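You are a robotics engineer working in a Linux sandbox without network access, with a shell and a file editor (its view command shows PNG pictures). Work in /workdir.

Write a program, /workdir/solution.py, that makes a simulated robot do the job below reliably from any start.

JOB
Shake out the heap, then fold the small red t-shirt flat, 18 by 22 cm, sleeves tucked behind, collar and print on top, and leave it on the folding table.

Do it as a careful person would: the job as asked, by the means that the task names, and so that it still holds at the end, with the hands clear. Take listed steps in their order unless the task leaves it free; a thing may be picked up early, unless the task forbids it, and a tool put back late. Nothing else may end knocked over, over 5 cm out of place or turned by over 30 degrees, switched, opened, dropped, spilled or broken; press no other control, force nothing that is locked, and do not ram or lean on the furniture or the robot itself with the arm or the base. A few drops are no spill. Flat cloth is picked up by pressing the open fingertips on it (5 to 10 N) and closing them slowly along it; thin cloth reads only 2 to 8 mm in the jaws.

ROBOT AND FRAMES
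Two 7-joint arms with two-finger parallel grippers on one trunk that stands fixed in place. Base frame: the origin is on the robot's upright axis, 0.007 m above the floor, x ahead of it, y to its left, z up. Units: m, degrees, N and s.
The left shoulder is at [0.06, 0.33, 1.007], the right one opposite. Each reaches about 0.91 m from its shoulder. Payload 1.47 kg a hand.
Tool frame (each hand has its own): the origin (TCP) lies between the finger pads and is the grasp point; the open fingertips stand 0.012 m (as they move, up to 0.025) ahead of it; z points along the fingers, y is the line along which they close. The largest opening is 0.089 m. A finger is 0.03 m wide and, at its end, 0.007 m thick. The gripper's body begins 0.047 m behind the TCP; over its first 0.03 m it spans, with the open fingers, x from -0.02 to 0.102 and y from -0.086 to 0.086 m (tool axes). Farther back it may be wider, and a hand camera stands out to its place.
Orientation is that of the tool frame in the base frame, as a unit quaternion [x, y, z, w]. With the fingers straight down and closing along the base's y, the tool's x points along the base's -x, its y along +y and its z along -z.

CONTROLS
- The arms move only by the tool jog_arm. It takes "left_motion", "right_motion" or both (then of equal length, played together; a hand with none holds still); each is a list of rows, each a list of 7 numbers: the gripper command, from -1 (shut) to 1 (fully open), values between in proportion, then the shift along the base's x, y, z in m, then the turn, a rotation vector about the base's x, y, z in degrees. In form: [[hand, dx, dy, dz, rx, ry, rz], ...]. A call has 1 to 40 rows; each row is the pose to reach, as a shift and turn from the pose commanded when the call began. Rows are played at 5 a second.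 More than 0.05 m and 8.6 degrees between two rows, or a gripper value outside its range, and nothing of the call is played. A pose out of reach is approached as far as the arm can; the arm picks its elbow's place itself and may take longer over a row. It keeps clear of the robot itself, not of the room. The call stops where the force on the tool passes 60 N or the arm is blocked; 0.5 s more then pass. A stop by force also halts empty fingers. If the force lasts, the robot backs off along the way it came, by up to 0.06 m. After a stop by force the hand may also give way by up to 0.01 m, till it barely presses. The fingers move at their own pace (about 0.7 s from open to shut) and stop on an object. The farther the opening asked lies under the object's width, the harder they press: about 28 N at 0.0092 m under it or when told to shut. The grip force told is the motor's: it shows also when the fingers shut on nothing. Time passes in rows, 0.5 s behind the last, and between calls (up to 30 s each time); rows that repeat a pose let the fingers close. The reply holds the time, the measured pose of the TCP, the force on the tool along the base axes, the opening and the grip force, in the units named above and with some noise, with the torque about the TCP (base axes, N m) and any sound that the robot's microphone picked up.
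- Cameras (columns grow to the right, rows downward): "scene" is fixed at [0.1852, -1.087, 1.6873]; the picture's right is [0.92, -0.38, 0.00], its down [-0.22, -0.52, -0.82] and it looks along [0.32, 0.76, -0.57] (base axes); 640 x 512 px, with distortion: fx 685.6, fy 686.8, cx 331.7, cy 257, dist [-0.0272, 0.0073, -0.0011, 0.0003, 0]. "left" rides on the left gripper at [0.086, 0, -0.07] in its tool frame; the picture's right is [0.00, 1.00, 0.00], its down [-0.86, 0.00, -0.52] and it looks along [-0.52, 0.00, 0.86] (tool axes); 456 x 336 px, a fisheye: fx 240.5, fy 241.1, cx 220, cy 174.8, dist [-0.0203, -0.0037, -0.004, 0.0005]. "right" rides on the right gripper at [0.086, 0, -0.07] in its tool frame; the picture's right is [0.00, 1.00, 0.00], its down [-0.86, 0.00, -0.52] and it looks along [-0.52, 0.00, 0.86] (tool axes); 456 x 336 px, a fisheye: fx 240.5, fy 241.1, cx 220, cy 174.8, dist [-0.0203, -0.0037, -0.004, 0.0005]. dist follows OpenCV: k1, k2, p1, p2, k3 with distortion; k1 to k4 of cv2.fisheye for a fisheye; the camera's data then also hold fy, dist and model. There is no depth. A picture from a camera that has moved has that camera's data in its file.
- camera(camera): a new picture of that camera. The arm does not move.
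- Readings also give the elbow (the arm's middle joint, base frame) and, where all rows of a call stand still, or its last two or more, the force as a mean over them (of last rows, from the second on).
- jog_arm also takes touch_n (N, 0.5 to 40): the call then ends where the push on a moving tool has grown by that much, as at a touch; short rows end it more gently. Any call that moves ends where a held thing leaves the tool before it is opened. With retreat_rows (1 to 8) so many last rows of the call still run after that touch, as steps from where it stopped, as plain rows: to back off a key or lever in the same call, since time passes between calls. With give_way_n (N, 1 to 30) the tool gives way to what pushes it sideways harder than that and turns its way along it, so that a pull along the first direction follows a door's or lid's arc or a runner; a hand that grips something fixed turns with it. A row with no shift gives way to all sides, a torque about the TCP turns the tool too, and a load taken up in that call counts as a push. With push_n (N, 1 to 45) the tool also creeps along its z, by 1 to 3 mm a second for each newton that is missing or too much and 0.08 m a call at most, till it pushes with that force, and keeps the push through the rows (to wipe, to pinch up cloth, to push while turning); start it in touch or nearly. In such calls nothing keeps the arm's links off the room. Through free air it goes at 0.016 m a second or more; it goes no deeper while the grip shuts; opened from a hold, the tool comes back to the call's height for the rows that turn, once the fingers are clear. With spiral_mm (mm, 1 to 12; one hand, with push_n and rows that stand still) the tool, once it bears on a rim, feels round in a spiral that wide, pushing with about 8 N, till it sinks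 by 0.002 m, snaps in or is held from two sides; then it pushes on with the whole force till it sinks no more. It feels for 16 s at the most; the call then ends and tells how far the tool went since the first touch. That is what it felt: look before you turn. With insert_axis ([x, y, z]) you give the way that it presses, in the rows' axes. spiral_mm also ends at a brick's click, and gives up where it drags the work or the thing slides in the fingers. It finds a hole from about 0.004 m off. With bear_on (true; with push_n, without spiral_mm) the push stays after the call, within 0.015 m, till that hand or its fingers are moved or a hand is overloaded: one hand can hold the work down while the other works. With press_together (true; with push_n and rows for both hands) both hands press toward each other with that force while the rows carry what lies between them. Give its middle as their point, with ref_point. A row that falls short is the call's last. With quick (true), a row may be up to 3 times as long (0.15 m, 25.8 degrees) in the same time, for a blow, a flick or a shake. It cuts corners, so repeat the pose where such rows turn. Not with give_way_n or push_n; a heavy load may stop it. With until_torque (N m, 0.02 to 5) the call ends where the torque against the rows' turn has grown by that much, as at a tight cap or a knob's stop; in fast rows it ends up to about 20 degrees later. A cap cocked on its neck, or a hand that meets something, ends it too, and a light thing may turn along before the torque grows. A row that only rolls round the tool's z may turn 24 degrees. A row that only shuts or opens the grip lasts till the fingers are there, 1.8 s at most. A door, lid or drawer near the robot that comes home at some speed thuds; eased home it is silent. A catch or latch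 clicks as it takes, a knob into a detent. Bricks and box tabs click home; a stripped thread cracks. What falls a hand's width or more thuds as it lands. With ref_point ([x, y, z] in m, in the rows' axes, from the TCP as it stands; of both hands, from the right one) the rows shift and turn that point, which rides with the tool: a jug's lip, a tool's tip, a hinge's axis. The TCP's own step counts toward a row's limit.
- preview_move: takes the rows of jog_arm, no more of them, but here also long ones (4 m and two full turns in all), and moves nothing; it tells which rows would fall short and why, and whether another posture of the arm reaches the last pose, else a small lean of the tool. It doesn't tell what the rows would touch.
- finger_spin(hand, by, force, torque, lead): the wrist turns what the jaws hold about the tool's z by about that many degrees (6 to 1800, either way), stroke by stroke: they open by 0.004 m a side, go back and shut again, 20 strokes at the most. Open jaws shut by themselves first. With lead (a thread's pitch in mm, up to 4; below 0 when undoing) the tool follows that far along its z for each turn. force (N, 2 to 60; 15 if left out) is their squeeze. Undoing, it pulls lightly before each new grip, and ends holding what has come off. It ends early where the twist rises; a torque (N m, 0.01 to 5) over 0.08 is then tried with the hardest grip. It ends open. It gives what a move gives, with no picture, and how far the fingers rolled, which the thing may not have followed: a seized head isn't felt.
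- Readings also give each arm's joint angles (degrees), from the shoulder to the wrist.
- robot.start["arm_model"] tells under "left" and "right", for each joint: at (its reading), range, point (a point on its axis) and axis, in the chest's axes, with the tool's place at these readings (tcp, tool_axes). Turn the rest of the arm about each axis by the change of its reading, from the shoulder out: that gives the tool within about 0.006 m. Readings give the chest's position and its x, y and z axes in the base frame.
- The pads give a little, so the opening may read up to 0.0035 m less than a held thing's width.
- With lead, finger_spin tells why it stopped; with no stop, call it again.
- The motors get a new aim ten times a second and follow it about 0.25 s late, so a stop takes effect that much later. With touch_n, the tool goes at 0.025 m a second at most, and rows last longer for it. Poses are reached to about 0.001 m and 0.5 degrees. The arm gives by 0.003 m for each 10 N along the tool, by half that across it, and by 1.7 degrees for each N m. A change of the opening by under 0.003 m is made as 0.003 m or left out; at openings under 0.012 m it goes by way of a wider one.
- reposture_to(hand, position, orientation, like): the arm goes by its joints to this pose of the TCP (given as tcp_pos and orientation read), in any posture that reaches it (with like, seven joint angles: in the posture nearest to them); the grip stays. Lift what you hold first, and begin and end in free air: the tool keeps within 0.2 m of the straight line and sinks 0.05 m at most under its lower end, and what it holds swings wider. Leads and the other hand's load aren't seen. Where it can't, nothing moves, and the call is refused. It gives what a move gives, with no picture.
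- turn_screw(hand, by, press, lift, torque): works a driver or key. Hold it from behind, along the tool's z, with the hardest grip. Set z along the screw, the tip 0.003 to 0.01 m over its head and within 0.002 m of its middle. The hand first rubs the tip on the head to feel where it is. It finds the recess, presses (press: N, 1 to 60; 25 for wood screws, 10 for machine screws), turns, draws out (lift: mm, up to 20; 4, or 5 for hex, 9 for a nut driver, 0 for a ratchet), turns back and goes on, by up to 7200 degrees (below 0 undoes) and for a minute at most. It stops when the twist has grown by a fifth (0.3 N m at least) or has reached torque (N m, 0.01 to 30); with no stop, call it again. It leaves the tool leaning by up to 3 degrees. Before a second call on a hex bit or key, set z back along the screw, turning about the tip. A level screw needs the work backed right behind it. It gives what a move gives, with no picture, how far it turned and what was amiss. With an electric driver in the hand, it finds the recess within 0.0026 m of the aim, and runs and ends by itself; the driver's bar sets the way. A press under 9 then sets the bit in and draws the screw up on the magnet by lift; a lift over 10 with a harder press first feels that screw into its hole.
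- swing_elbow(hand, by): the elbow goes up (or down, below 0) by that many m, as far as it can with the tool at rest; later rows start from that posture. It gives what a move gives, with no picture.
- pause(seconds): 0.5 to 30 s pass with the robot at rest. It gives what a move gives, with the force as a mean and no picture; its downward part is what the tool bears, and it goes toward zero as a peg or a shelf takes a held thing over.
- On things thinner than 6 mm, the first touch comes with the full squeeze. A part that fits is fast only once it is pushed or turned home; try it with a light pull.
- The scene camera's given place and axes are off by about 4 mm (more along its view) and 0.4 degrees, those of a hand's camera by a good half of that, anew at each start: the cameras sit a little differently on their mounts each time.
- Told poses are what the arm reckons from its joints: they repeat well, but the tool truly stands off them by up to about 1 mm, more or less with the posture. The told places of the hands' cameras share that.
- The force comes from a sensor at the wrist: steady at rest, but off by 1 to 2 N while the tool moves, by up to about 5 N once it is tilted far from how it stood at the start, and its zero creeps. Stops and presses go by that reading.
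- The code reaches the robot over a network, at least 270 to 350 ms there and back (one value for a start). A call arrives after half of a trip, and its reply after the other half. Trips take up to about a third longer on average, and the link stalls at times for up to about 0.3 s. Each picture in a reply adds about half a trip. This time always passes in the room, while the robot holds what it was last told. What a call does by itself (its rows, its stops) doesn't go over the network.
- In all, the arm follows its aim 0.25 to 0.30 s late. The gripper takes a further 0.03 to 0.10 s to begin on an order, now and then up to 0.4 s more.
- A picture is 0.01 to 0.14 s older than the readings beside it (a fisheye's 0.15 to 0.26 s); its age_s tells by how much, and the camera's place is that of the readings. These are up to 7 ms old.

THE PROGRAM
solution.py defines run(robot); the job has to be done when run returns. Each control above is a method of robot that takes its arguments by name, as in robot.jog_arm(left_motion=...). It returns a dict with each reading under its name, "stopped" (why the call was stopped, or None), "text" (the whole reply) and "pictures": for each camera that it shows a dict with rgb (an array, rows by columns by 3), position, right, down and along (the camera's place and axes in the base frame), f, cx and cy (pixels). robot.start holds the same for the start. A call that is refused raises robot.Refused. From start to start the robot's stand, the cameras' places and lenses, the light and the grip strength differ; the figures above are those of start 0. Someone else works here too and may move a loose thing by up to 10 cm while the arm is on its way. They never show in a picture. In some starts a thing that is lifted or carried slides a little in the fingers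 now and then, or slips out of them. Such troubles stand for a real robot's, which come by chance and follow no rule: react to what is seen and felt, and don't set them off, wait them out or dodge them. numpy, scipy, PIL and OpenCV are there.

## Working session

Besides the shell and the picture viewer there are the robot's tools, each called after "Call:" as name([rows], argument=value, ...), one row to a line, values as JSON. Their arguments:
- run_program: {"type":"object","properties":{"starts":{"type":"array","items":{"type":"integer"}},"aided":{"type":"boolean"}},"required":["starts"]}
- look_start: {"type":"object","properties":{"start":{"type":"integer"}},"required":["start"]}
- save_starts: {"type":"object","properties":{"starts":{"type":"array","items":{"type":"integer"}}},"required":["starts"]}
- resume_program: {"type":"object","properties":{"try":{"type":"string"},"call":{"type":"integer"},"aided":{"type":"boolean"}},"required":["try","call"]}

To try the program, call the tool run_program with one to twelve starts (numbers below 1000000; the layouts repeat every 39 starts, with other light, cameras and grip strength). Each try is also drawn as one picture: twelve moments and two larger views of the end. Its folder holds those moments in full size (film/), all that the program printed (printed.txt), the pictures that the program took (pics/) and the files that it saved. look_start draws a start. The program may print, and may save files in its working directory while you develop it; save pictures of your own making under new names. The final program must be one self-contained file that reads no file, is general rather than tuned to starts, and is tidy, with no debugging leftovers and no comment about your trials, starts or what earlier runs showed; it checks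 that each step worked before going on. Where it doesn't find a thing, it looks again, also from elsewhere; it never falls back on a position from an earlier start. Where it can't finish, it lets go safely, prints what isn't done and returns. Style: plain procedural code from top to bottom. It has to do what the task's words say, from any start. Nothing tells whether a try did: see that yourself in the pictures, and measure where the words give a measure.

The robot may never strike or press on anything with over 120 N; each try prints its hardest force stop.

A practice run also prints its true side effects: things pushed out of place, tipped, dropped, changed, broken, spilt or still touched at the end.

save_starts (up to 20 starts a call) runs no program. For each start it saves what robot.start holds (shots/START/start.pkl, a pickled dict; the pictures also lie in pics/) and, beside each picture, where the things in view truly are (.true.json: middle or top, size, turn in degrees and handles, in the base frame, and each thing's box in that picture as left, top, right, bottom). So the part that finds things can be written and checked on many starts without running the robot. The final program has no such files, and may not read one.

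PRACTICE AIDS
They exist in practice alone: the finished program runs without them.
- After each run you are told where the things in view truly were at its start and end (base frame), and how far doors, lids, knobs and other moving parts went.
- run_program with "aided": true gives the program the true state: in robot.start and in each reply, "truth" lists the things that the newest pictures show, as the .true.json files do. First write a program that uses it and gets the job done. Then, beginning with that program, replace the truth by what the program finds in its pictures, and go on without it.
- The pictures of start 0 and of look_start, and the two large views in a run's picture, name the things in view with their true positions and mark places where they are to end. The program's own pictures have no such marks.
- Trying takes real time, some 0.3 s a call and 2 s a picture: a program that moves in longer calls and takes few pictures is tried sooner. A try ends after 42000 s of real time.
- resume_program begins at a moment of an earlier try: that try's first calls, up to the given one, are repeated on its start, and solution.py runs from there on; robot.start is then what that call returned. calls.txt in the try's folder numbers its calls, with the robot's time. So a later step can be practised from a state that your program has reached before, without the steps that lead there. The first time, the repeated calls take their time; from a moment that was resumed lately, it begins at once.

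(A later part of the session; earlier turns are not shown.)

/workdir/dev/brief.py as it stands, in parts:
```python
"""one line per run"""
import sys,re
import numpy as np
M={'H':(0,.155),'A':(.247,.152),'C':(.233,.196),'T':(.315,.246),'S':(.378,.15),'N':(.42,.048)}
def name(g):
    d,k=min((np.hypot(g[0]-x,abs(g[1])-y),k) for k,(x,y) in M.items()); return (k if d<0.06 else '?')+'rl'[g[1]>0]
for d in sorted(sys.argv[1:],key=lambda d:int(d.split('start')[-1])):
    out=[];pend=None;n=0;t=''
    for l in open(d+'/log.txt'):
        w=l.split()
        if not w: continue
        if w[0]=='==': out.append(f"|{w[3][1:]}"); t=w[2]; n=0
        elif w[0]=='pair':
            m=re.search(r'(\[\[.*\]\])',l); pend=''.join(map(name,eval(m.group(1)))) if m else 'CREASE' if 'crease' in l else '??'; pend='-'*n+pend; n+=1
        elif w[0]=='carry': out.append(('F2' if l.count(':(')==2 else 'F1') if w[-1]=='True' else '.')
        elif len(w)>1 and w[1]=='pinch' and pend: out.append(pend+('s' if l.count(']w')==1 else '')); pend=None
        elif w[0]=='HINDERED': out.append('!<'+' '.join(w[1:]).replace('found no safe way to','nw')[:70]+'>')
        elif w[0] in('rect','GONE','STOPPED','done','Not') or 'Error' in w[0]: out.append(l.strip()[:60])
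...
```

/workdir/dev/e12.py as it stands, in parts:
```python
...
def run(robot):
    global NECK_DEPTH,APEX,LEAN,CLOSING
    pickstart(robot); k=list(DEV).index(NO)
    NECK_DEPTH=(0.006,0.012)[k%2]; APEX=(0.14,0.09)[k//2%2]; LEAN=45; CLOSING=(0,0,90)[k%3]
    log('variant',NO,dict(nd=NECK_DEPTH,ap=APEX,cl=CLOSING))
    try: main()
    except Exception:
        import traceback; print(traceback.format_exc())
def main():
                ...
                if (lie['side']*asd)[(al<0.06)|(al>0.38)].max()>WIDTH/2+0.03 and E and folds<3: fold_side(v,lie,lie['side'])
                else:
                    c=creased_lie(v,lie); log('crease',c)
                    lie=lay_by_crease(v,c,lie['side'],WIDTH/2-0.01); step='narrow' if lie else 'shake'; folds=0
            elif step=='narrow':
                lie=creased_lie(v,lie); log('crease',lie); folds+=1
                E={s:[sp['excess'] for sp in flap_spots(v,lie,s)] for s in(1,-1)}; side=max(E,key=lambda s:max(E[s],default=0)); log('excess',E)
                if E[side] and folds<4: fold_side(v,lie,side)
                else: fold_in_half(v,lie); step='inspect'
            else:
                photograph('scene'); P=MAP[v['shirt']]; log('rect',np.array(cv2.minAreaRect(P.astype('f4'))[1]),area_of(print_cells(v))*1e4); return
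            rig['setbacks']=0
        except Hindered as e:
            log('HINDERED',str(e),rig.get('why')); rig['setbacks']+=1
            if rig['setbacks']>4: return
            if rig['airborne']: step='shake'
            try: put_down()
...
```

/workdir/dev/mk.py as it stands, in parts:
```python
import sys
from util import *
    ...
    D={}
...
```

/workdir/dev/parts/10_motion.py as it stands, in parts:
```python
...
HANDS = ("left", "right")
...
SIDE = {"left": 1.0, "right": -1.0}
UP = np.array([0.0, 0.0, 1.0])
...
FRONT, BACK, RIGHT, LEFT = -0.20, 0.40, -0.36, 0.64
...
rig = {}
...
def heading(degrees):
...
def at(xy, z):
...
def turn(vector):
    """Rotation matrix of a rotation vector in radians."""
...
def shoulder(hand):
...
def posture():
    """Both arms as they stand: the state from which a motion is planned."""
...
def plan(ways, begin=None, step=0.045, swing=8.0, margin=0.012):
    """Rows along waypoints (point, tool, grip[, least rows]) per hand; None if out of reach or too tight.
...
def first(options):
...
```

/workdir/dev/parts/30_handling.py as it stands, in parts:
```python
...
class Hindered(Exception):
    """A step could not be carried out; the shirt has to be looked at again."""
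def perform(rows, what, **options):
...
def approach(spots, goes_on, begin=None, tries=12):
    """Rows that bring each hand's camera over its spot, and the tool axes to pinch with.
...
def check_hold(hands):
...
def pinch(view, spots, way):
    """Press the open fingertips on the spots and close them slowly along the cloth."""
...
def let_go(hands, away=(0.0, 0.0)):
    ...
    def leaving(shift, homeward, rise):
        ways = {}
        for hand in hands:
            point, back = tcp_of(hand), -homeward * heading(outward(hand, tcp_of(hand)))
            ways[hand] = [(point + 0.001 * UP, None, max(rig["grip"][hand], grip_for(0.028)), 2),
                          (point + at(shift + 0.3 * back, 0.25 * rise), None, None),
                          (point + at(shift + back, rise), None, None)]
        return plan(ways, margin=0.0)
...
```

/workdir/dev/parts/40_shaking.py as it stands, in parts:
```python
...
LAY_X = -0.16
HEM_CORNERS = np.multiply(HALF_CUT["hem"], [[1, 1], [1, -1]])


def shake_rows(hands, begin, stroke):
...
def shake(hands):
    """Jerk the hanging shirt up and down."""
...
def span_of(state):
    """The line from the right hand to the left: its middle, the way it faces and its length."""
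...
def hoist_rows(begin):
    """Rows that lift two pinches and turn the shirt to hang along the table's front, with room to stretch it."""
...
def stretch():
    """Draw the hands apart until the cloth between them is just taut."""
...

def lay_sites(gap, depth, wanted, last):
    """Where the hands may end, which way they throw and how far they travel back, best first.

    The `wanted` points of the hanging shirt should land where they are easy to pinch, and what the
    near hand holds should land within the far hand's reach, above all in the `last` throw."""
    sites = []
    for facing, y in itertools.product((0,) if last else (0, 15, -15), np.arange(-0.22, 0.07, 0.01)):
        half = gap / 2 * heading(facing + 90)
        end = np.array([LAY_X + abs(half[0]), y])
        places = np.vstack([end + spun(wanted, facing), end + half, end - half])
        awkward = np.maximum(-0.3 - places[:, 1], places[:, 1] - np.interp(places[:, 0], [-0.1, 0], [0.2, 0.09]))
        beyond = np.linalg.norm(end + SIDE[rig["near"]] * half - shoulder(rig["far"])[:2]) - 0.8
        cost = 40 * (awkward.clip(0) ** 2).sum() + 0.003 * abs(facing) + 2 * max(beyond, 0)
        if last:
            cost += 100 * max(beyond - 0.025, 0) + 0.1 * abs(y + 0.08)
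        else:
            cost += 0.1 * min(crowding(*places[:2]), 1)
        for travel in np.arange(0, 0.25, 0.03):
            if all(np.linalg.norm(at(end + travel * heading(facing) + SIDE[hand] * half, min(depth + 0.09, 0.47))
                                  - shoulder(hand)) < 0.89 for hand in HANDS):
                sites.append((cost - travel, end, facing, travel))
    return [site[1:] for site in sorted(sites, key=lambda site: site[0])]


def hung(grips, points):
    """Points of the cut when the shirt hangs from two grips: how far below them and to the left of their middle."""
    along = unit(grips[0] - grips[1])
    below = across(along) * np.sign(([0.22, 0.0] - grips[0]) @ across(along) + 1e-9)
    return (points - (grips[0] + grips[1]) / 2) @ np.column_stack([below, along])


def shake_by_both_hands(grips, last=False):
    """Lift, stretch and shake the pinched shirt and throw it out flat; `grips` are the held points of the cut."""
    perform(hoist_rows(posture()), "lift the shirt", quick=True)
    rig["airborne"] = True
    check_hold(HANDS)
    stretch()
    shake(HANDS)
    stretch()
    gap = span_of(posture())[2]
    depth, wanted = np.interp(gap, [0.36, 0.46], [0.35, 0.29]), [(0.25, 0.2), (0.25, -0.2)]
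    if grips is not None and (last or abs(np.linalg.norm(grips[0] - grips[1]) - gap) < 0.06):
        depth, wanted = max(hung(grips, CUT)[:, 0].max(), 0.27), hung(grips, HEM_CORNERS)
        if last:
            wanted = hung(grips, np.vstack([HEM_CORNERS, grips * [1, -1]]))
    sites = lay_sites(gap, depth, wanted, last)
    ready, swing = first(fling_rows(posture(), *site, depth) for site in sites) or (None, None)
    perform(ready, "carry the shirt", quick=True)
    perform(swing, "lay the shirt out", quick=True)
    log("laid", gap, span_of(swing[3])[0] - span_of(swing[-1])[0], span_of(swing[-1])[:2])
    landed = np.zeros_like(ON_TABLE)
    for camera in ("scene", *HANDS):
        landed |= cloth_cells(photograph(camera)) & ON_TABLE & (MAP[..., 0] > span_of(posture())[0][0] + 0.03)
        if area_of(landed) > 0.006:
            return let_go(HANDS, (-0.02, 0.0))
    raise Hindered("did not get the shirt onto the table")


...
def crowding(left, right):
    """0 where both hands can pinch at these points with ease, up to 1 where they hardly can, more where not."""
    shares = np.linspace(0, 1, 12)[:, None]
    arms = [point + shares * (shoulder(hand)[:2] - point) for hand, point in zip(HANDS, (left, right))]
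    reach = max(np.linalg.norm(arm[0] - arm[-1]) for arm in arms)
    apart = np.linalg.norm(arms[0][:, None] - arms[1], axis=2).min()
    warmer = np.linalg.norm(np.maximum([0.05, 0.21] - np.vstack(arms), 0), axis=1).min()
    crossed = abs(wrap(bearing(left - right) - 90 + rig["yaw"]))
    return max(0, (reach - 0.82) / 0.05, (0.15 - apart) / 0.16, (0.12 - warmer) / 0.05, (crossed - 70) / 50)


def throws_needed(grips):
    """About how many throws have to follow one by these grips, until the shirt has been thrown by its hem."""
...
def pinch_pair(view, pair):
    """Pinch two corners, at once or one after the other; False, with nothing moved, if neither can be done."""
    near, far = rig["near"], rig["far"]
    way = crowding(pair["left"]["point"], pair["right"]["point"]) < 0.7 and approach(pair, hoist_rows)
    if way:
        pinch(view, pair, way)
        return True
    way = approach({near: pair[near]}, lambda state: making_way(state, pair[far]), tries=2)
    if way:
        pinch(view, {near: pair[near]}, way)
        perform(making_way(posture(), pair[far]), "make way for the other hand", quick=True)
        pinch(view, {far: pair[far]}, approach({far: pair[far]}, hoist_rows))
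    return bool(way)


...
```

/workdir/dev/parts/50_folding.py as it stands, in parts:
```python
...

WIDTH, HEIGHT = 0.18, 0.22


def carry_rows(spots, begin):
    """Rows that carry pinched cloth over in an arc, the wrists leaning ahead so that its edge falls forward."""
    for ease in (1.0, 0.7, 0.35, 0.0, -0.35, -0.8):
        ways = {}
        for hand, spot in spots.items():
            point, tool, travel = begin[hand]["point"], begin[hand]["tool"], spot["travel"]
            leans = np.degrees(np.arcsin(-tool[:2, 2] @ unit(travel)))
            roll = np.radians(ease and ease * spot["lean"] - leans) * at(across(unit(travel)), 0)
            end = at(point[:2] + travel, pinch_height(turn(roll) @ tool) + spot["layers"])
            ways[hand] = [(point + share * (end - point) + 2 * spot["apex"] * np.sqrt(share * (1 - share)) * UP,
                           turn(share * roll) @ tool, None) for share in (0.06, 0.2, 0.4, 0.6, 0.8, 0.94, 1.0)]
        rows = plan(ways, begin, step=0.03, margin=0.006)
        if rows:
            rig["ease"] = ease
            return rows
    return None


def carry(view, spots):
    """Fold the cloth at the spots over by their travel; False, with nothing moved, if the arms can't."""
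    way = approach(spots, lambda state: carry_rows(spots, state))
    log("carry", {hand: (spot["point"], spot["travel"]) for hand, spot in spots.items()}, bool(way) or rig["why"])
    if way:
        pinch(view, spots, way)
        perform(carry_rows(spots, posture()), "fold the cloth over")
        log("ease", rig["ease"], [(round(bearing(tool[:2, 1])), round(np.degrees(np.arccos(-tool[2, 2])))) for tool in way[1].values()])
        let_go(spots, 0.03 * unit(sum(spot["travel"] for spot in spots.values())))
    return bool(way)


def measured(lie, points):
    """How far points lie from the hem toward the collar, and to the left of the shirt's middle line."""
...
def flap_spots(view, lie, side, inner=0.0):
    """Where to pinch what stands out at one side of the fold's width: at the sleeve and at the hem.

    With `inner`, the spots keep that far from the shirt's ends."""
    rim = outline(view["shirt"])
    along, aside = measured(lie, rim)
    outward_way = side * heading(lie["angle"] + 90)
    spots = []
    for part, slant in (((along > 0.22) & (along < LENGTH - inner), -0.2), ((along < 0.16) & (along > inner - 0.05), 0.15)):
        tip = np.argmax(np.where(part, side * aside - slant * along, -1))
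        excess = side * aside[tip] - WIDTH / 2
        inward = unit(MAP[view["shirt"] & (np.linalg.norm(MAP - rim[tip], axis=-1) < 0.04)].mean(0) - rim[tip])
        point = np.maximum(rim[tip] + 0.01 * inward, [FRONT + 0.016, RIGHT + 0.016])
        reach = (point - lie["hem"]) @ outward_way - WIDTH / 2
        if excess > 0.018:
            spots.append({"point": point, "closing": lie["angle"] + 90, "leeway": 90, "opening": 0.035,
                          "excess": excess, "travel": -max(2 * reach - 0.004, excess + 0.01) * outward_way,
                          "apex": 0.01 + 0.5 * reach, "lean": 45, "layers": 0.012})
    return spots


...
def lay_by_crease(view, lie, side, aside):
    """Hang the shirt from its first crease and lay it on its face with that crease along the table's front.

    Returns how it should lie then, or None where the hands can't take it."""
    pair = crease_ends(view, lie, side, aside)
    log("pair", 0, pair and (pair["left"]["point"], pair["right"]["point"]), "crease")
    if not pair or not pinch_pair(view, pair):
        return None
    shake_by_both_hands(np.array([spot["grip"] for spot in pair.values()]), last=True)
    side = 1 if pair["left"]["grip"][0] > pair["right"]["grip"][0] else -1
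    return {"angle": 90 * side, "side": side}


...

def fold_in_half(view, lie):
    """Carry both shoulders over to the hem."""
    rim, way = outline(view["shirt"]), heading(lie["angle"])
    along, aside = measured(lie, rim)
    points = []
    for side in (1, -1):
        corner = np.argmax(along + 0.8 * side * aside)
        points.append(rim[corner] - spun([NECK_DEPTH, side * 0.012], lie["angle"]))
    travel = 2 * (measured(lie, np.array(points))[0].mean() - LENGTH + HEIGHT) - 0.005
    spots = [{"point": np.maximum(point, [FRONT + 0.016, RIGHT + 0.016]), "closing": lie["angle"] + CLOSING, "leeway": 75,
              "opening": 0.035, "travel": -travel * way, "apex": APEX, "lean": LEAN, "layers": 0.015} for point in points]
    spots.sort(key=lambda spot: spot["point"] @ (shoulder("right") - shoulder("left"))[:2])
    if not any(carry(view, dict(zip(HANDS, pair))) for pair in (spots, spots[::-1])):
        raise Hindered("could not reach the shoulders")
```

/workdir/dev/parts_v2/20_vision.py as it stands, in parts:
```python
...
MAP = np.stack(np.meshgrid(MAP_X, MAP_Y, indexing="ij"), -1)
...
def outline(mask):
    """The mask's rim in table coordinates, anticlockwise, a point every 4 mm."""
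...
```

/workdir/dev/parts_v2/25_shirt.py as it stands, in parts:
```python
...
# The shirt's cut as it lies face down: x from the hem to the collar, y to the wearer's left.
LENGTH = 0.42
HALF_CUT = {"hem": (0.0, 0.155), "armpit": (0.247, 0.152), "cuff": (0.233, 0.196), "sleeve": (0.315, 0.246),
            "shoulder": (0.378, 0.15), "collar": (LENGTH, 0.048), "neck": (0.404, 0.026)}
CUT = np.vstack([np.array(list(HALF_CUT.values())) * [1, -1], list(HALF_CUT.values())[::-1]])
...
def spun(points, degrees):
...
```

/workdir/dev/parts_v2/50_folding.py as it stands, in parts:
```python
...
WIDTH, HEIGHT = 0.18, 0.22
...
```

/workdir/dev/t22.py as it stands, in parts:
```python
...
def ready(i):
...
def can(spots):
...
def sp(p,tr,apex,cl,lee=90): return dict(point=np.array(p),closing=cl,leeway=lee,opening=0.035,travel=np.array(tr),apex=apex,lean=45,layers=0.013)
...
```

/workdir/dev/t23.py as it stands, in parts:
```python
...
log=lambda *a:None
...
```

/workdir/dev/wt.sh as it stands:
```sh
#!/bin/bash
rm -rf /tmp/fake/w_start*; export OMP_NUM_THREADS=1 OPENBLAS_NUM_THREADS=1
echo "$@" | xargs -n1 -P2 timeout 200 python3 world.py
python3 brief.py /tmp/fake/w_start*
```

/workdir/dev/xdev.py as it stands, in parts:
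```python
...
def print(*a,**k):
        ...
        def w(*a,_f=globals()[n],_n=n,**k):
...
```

```bash
cd /workdir/dev; cat > t24.py <<'E'
from t22 import *
for i in map(int,sys.argv[2:]):
    ready(i); n,f=rig['near'],rig['far']; s=SIDE[f]; x=float(sys.argv[1]); out=[]
    for y in np.arange(-0.3,0.25,0.05):
        r=can({f:sp((x+.012,y),(0,s*.02),.02,90,75),n:sp((x+.168,y),(0,s*.02),.02,90,75)})
        out.append(f"{y:.2f}:"+(r if r!='-' else ''.join(w[:2] for w in rig['why'] if isinstance(w,str))))
    print(i,' '.join(out),flush=True)
E
export OMP_NUM_THREADS=1; time (python3 t24.py -0.18 7 20 0 9 & python3 t24.py -0.18 2 11 3 36 5; wait)
```

```text
2 -0.30:ar -0.25:ar -0.20:0.7 -0.15:1.0 -0.10:0.7 -0.05:0.7 -0.00:0.3 0.05:0.3 0.10:0.0 0.15:-0.8 0.20:0.0
11 -0.30:1.0 -0.25:1.0 -0.20:0.7 -0.15:0.7 -0.10:0.7 -0.05:0.3 -0.00:0.7 0.05:1.0 0.10:0.7 0.15:-0.3 0.20:0.0
3 -0.30:1.0 -0.25:0.7 -0.20:1.0 -0.15:1.0 -0.10:0.7 -0.05:0.7 -0.00:0.7 0.05:0.7 0.10:0.3 0.15:0.7 0.20:lere
36 -0.30:0.3 -0.25:0.7 -0.20:1.0 -0.15:0.7 -0.10:0.7 -0.05:0.7 -0.00:0.7 0.05:1.0 0.10:0.7 0.15:ar 0.20:ar
5 -0.30:0.7 -0.25:0.7 -0.20:0.3 -0.15:0.7 -0.10:0.7 -0.05:0.7 -0.00:0.7 0.05:0.7 0.10:0.7 0.15:ar 0.20:0.7Traceback (most recent call last):
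  File "/workdir/dev/t24.py", line 6, in <module>
    out.append(f"{y:.2f}:"+(r if r!='-' else ''.join(w[:2] for w in rig['why'] if isinstance(w,str))))
                                                                    ~~~^^^^^^^
KeyError: 'why'

real	0m37.773s
user	0m37.965s
sys	0m0.141s
```

```bash
cd /workdir/dev; sed -i "s/        r=can/        rig['why']=(); r=can/" t24.py; export OMP_NUM_THREADS=1; time (python3 t24.py -0.18 7 20 & python3 t24.py -0.18 0 9 29; wait)
```

```text
7 -0.30: -0.25: -0.20: -0.15:ar -0.10:0.7 -0.05:1.0 -0.00:0.7 0.05:0.3 0.10:-0.3 0.15:-0.8 0.20:riro
0 -0.30:1.0 -0.25:1.0 -0.20:1.0 -0.15:1.0 -0.10:1.0 -0.05:0.7 -0.00:0.0 0.05:ar 0.10:0.0 0.15:0.0 0.20:lere
9 -0.30: -0.25:0.7 -0.20:1.0 -0.15:0.7 -0.10:0.7 -0.05:0.7 -0.00:0.7 0.05:0.7 0.10:0.0 0.15:0.0 0.20:0.0
20 -0.30: -0.25: -0.20:rire -0.15:rire -0.10:ar -0.05:1.0 -0.00:0.7 0.05:0.0 0.10:0.0 0.15:-0.3 0.20:riro
29 -0.30: -0.25: -0.20: -0.15:rire -0.10:rire -0.05:0.0 -0.00:rire 0.05:0.3 0.10:0.0 0.15:-0.3 0.20:rire
real	0m23.314s
user	0m38.616s
sys	0m0.140s
```

```bash
cd /workdir/dev; cat > sub.py <<'E'
def sub(f,a,b):
    s=open(f).read(); assert s.count(a)==1,(f,a,s.count(a)); open(f,'w').write(s.replace(a,b))
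def cut(f,a,b,new):
    s=open(f).read(); i=s.index(a); j=s.index(b,i+1) if b else len(s); open(f,'w').write(s[:i]+new+s[j:])
M,V,R,H,S,F=['parts/'+n+'.py' for n in('10_motion','20_vision','25_shirt','30_handling','40_shaking','50_folding')]
E
python3 - <<'E'
from sub import *
cut(S,'def lay_sites','def hung','''def site_cost(places):
    """How awkward these places are to pinch at, the first two of them with both hands at once."""
    awkward = np.maximum(-0.3 - places[:, 1], places[:, 1] - np.interp(places[:, 0], [-0.1, 0], [0.2, 0.09]))
    return 40 * (awkward.clip(0) ** 2).sum() + 0.3 * min(crowding(*places[:2]), crowding(*places[1::-1]), 1.5) ** 2


def lay_sites(gap, depth, wanted, y):
    """Where the hands may end, which way they throw and how far they travel back, best first.

    The hanging shirt should land at `y`, or else where its `wanted` points are easy to pinch."""
    sites = []
    for facing, middle in itertools.product((0, 15, -15) if y is None else (0,), np.arange(-0.22, 0.08, 0.01)):
        half = gap / 2 * heading(facing + 90)
        end = np.array([LAY_X + abs(half[0]), middle])
        if y is None:
            cost = site_cost(np.vstack([end + spun(wanted, facing), end + half, end - half])) + 0.004 * abs(facing)
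        else:
            cost = 10 * abs(middle - y)
        for travel in np.arange(0, 0.25, 0.03):
            if all(np.linalg.norm(at(end + travel * heading(facing) + SIDE[hand] * half, min(depth + 0.09, 0.47))
                                  - shoulder(hand)) < 0.89 for hand in HANDS):
                sites.append((cost - travel, end, facing, travel))
    return [site[1:] for site in sorted(sites, key=lambda site: site[0])]


''')
cut(S,'def shake_by_both_hands','    ready, swing = first','''def shake_by_both_hands(grips, y=None):
    """Lift, stretch and shake the pinched shirt and throw it out flat; `grips` are the held points of the cut."""
    perform(hoist_rows(posture()), "lift the shirt", quick=True)
    rig["airborne"] = True
    check_hold(HANDS)
    stretch()
    shake(HANDS)
    stretch()
    gap = span_of(posture())[2]
    depth, wanted = np.interp(gap, [0.36, 0.46], [0.35, 0.29]), [(0.25, 0.2), (0.25, -0.2)]
    if grips is not None and abs(np.linalg.norm(grips[0] - grips[1]) - gap) < 0.06:
        depth, wanted = max(hung(grips, CUT)[:, 0].max(), 0.27), hung(grips, HEM_CORNERS)
        if throws_needed(grips) < 1:
            wanted = hung(grips, np.vstack([CREASE * [1, SIDE[rig["near"]]], [(0.3, 0.19), (0.3, -0.19)]]))
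    sites = lay_sites(gap, depth, wanted, y)
''')
sub(S,'''[[1, 1], [1, -1]])
''','''[[1, 1], [1, -1]])
CREASE = np.array([(0.012, WIDTH / 2), (0.39, WIDTH / 2)])
''')
sub(F,'''WIDTH, HEIGHT = 0.18, 0.22


''','')
sub(R,'LENGTH = 0.42\n','LENGTH = 0.42\nWIDTH, HEIGHT = 0.18, 0.22\n')
sub(S,'''    return max(0, (reach - 0.82) / 0.05, (0.15 - apart) / 0.16, (0.12 - warmer) / 0.05, (crossed - 70) / 50)''','''    return max(0, (reach - 0.82) / 0.05, (0.15 - apart.min()) / 0.16, (0.21 - passing) / 0.09, (0.12 - warmer) / 0.05,
               (crossed - 70) / 50)''')
sub(S,'''axis=2).min()
    warmer''','''axis=2)
    passing = min(apart[-1].min(), apart[:, -1].min())
    warmer''')
cut(F,'            ways[hand] = [(point + share','        rows = plan(ways, begin, step=0.03','''            shares = np.array([0, 0.06, 0.2, 0.4, 0.6, 0.8, 0.94, 1])
            heights = np.maximum(2 * spot["apex"] * np.sqrt(shares * (1 - shares)), spot["rise"] * (1 - shares ** 2))
            ways[hand] = [(point + share * (end - point) + height * UP, turn(share * roll) @ tool, None)
                          for share, height in zip(shares, heights)]
''')
sub(F,'"apex": 0.01 + 0.5 * reach,','"rise": 0.005, "apex": 0.01 + 0.5 * reach,')
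cut(F,'def carry_rows','        ways = {}','''def carry_rows(spots, begin, least=-1.0):
    """Rows that carry pinched cloth over in an arc, the wrists leaning ahead so that its edge falls forward."""
    for ease in [ease for ease in (1.0, 0.7, 0.35, 0.0, -0.35, -0.8) if ease >= least]:
''')
cut(F,'def carry(','    log("carry"','''def carry(view, spots, least=-1.0):
    """Fold the cloth at the spots over by their travel; False, with nothing moved, if the arms can't."""
    way = approach(spots, lambda state: carry_rows(spots, state, least))
''')
cut(F,'def fold_in_half',None,'''def shoulder_spots(view, lie, rise, towed=0.0):
    """Spots at the strip's upper corners. Lifting them by `rise` first draws the hem nearer, for a shorter way."""
    rim, way = outline(view["shirt"]), heading(lie["angle"])
    along, aside = measured(lie, rim)
    points = np.array([rim[np.argmax(along + 0.8 * side * aside)] - spun([NECK_DEPTH, side * 0.012], lie["angle"])
                       for side in (lie["side"], -lie["side"])])
    drawn = np.interp(rise, [0.01, 0.15, 0.19, 0.233], [0, 0.07, 0.105, 0.15])
    travel = 2 * (measured(lie, points)[0].mean() - LENGTH + HEIGHT) - 0.005 - drawn
    return {hand: {"point": np.maximum(point - towed * way, [FRONT + 0.016, RIGHT + 0.016]),
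                   "closing": lie["angle"] + CLOSING, "leeway": 75, "opening": 0.035, "travel": -travel * way,
                   "rise": rise, "apex": APEX, "lean": 45, "layers": 0.015}
            for hand, point in zip((rig["far"], rig["near"]), points)}


def fold_in_half(view, lie):
    """Carry both shoulders over to the hem; False, with nothing moved, if the hands can't from here."""
    return any(carry(view, shoulder_spots(view, lie, rise), least) for least in (0.7, 0.0) for rise in RISES)


def tow(view, lie):
    """Draw the strip along by its hem, to where both hands can take its shoulders."""
    way = heading(lie["angle"])
    along, aside = measured(lie, MAP[view["shirt"]])
    hem = lie["hem"] + (along[np.abs(aside) < 0.015].min() + 0.01) * way
    for distance in np.arange(0.04, 0.3, 0.04):
        spots = shoulder_spots(view, lie, 0.233, distance - 0.01)
        if approach(spots, lambda state: carry_rows(spots, state, 0.0)) and (hem - distance * way)[1] > RIGHT + 0.02:
            spot = {"point": hem, "closing": lie["angle"], "leeway": 90, "opening": 0.035, "travel": -distance * way,
                    "rise": 0.005, "apex": 0.012, "lean": 0, "layers": 0.006}
            if any(carry(view, {hand: spot}) for hand in (rig["far"], rig["near"])):
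                return
    raise Hindered("could not reach the shoulders")
''')
sub(F,'''    shake_by_both_hands(np.array([spot["grip"] for spot in pair.values()]), last=True)
    side = 1 if pair["left"]["grip"][0] > pair["right"]["grip"][0] else -1
''','''    side = 1 if pair["left"]["grip"][0] > pair["right"]["grip"][0] else -1
    shake_by_both_hands(np.array([spot["grip"] for spot in pair.values()]), -0.075 - 0.025 * side)
''')
sub('e12.py',"else: fold_in_half(v,lie); step='inspect'","elif fold_in_half(v,lie): step='inspect'\n                else: tow(v,lie)")
sub('e12.py',"LEAN=45;","RISES=((0.01,0.19,0.233),(0.19,0.233))[k in(3,10)];")
sub('e12.py',"APEX,LEAN,","APEX,RISES,")
E
python3 mk.py e12.py $(seq 0 38); time ./wt.sh 0 1 2 3 4 5 6 7 8 9 10 11 20 29 36 17 | cut -c1-250
```

```text
0 163s |.18 |.43 HrNl |.66 HlHr |.92 |.92 HrHl |.92 CREASEs |.77 F1 |.5 . F2 !<nw fold the cloth over (arms [0.001, -0.273, 0.235])> |.5 F2 |.25 rect [0.218, 0.184] 50.640
1 140s |.21 |.43 HlNr |.64 HlHr |.91 |.91 F2 |.71 |.71 CREASE |.79 F1 |.49 . . F2 |.33 |.33 rect [0.274, 0.188] 29.520
2 118s |.14 |.28 ?? |.59 ---?lTl |.79 CREASE |.75 F1 |.48 . F2 |.3 rect [0.244, 0.184] 31.840
3 154s |.16 |.23 ?? |.61 TrHr |.86 HlHr |.86 F1 |.67 CREASE |.75 F1 |.48 F2 |.3 rect [0.186, 0.24] 37.480
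4 170s |.25 |.37 ?? |.63 NlHl |.81 HlHrs |.96 |.96 F2 |.74 |.74 CREASE |.83 F1 |.5 . F2 |.32 rect [0.194, 0.262] 38.400
5 158s |.16 |.45 -?? |.66 F1 |.46 |.46 Hr?l |.94 . . F1 |.74 CREASEs |.82 F1 |.5 F2 |.26 rect [0.22, 0.194] 20.600
6 166s |.28 |.42 ??s |.68 TrHr |.91 HlHr |.91 F1 |.7 CREASE |.78 F1 |.5 F2 |.26 rect [0.186, 0.218] 62.160
7 146s |.21 |.43 HrNl |.66 HlHr |.92 CREASE |.77 F1 |.49 . . . . . . F1 |.49 . . . . . . F1 |.49 . . . . . F2 |.34 rect [0.184, 0.278] 42.560
8 201s |.19 |.21 ?? |.61 ClHl |.88 HrHl |.89 CREASEs !<nw reach the shirt (left reach [-0.181, 0.109, 0.211])> |.79 HlHrs |.89 F2 |.7 CREASE |.78 F1 |.49 . F2 |.3 rect [0.25, 0.186] 49.840
9 125s |.21 |.42 ?lHl |.71 F2 |.53 CREASEs |.82 F1 |.5 . F2 |.32 rect [0.262, 0.194] 55.200
10 230s |.18 |.42 ??s |.78 HrTr |.96 |.96 . F1 |.73 |.73 |.73 |.73 -------Nl?rs |.46 NrHl |.73 F1 |.51 |.51 Hr?l |.96 CREASE |.8 F1 |.51 F2 |.32 |.32 rect [0.262, 0.186] 29.040
11 203s |.2 |.42 -??s |.69 F2 |.52 |.52 TlNr |.85 TlHl |.87 HlHr |.87 F2 |.68 CREASE |.76 F1 |.48 F2 |.25 rect [0.218, 0.186] 65.680
17 139s |.18 |.25 ?? |.65 -TlNls |.94 CREASEs |.79 F1 |.5 . . F2 |.34 rect [0.186, 0.282] 19.640
20 256s |.22 |.42 ?? |.71 HlTl |.88 HlHrs |.88 F1 |.69 |.69 Hl?rs |.88 F1 |.69 |.69 ---HlNl |.75 HlHr |.88 F2 |.69 |.69 -Hl?r |.88 F2 |.69 |.69
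29 292s |.17 |.4 ?? |.66 HlTl |.86 HlHrs |.86 F1 |.67 |.67 HlCls |.86 HlHrs |.86 F1 |.68 |.68 Hl?r |.86 . F1 |.68 CREASE |.76 F1 |.48 . . . . . . F1 |.47 . . . . . F2 |.32 rect [0.186, 0.262] 45.200
36 140s |.18 |.35 ?? |.62 -HrNr |.75 -HrHl |.87 CREASE |.73 F1 |.49 F2 |.26 rect [0.218, 0.186] 79.240
real	1m45.012s
user	3m16.741s
sys	0m4.092s
```

```bash
cd /workdir/dev; python3 - <<'E'
from sub import *
sub(S,'''    way = crowding(pair["left"]["point"], pair["right"]["point"]) < 0.7 and approach''','''    way = crowding(pair["left"]["point"], pair["right"]["point"]) < 1 and approach''')
E
python3 mk.py e12.py $(seq 0 38); time ./wt.sh 0 4 5 8 9 10 11 20 29 17 | cut -c1-250;  grep -v "stretch\|let_go" /tmp/fake/w_start0/log.txt | sed -n 14,30p | cut -c1-170
```

```text
0 163s |.18 |.43 HrNl |.66 HlHr |.92 |.92 HrHl |.92 CREASEs |.77 F1 |.5 . F2 !<nw fold the cloth over (arms [0.001, -0.273, 0.235])> |.5 F2 |.25 rect [0.218, 0.184] 50.640
4 160s |.25 |.37 ?? |.63 NlHl |.81 HlHr |.95 |.95 F2 |.74 |.74 CREASE |.83 F1 |.51 . F2 |.32 rect [0.262, 0.196] 40.200
5 115s |.16 |.45 -?? |.66 F1 |.46 CREASE |.8 F1 |.5 . F2 |.32 rect [0.258, 0.188] 0.000
8 201s |.19 |.21 ?? |.61 ClHl |.88 HrHl |.89 CREASEs !<nw reach the shirt (left reach [-0.181, 0.109, 0.211])> |.79 HlHrs |.89 F2 |.7 CREASE |.78 F1 |.49 . F2 |.3 rect [0.25, 0.186] 49.840
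9 125s |.21 |.42 ?lHl |.71 F2 |.53 CREASEs |.82 F1 |.5 . F2 |.32 rect [0.262, 0.194] 55.200
10 187s |.18 |.42 ??s |.78 HrTr |.96 |.96 . F1 |.73 |.73 |.73 |.73 Hl?r |.96 F1 |.73 CREASE |.81 F1 |.5 F2 |.32 rect [0.188, 0.26] 34.000
11 203s |.2 |.42 -??s |.69 F2 |.52 |.52 TlNr |.85 TlHl |.87 HlHr |.87 F2 |.68 CREASE |.76 F1 |.48 F2 |.25 rect [0.218, 0.186] 65.680
17 121s |.18 |.25 ?? |.65 -TlNl |.94 CREASE |.78 F1 |.51 . F2 |.32 rect [0.26, 0.186] 28.360
20 262s |.22 |.42 ?? |.71 HlTl |.88 HlHr |.88 . F1 |.69 |.69 HlCls |.88 HlHr |.88 . F1 |.69 |.69 Hl?r |.88 . F1 |.69 CREASEs |.78 F1 |.48 . . . . . . !<could not reach the shoulders (right reach [-0.02, 0.015, 0.125])> |.48 . . . . . . !<could not re
29 269s |.17 |.4 ?? |.66 HlTl |.86 HlHr |.86 . F1 |.68 |.68 Hl?r |.86 F2 |.68 |.68 ---HlNl |.73 HlHr |.86 . F1 |.67 |.67 Hl?r |.86 . F1 |.67 CREASEs !<nw make way for the ot (arms [-0.178, -0.298, 0.13])> |.67 CREASEs !<nw make way for the ot (arms [
   side 1 [0, 2, 1, 1, 2, 2] 0.232
   side -1 [11, 40, 70, 117, 87, 1] None
   pair 0.148 [-0.16, 0.192] [0.103, 0.066] [[0.007, 0.145], [0.007, -0.146]]
53s/3 pinch l[-0.162, 0.194, 0.041]w3.0 r[0.105, 0.068, 0.045]w3.0
   laid 0.332 [0.232, -0.062] ([-0.117, -0.01] -15.000)
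== s011 68s 0.92
== s012 69s 0.92
   lie 1.829 True up -14.992 0.998 area 0.140
   side 1 [1, 2, 0, 2, 2, 1] 1.167
   side -1 [2, 1, 2, 1, 2, 1] 4.065
   pair 0.103 [-0.071, 0.144] [-0.148, -0.138] [[0.007, -0.147], [0.006, 0.146]]
76s/4 pinch l[-0.071, 0.146, 0.041]w3.0 r[-0.148, -0.138, 0.041]w3.0
   laid 0.332 [0.24, 0.0] ([-0.16, -0.11] 0.000)
== s016 90s 0.92
   lie 1.660 True up 0.023 0.996 area 0.140
   side 1 [1, 1, 2, 2, 2, 1] 0.385
   side -1 [2, 0, 2, 2, 1, 2] 3.929
real	1m52.227s
user	3m20.211s
sys	0m3.197s
```

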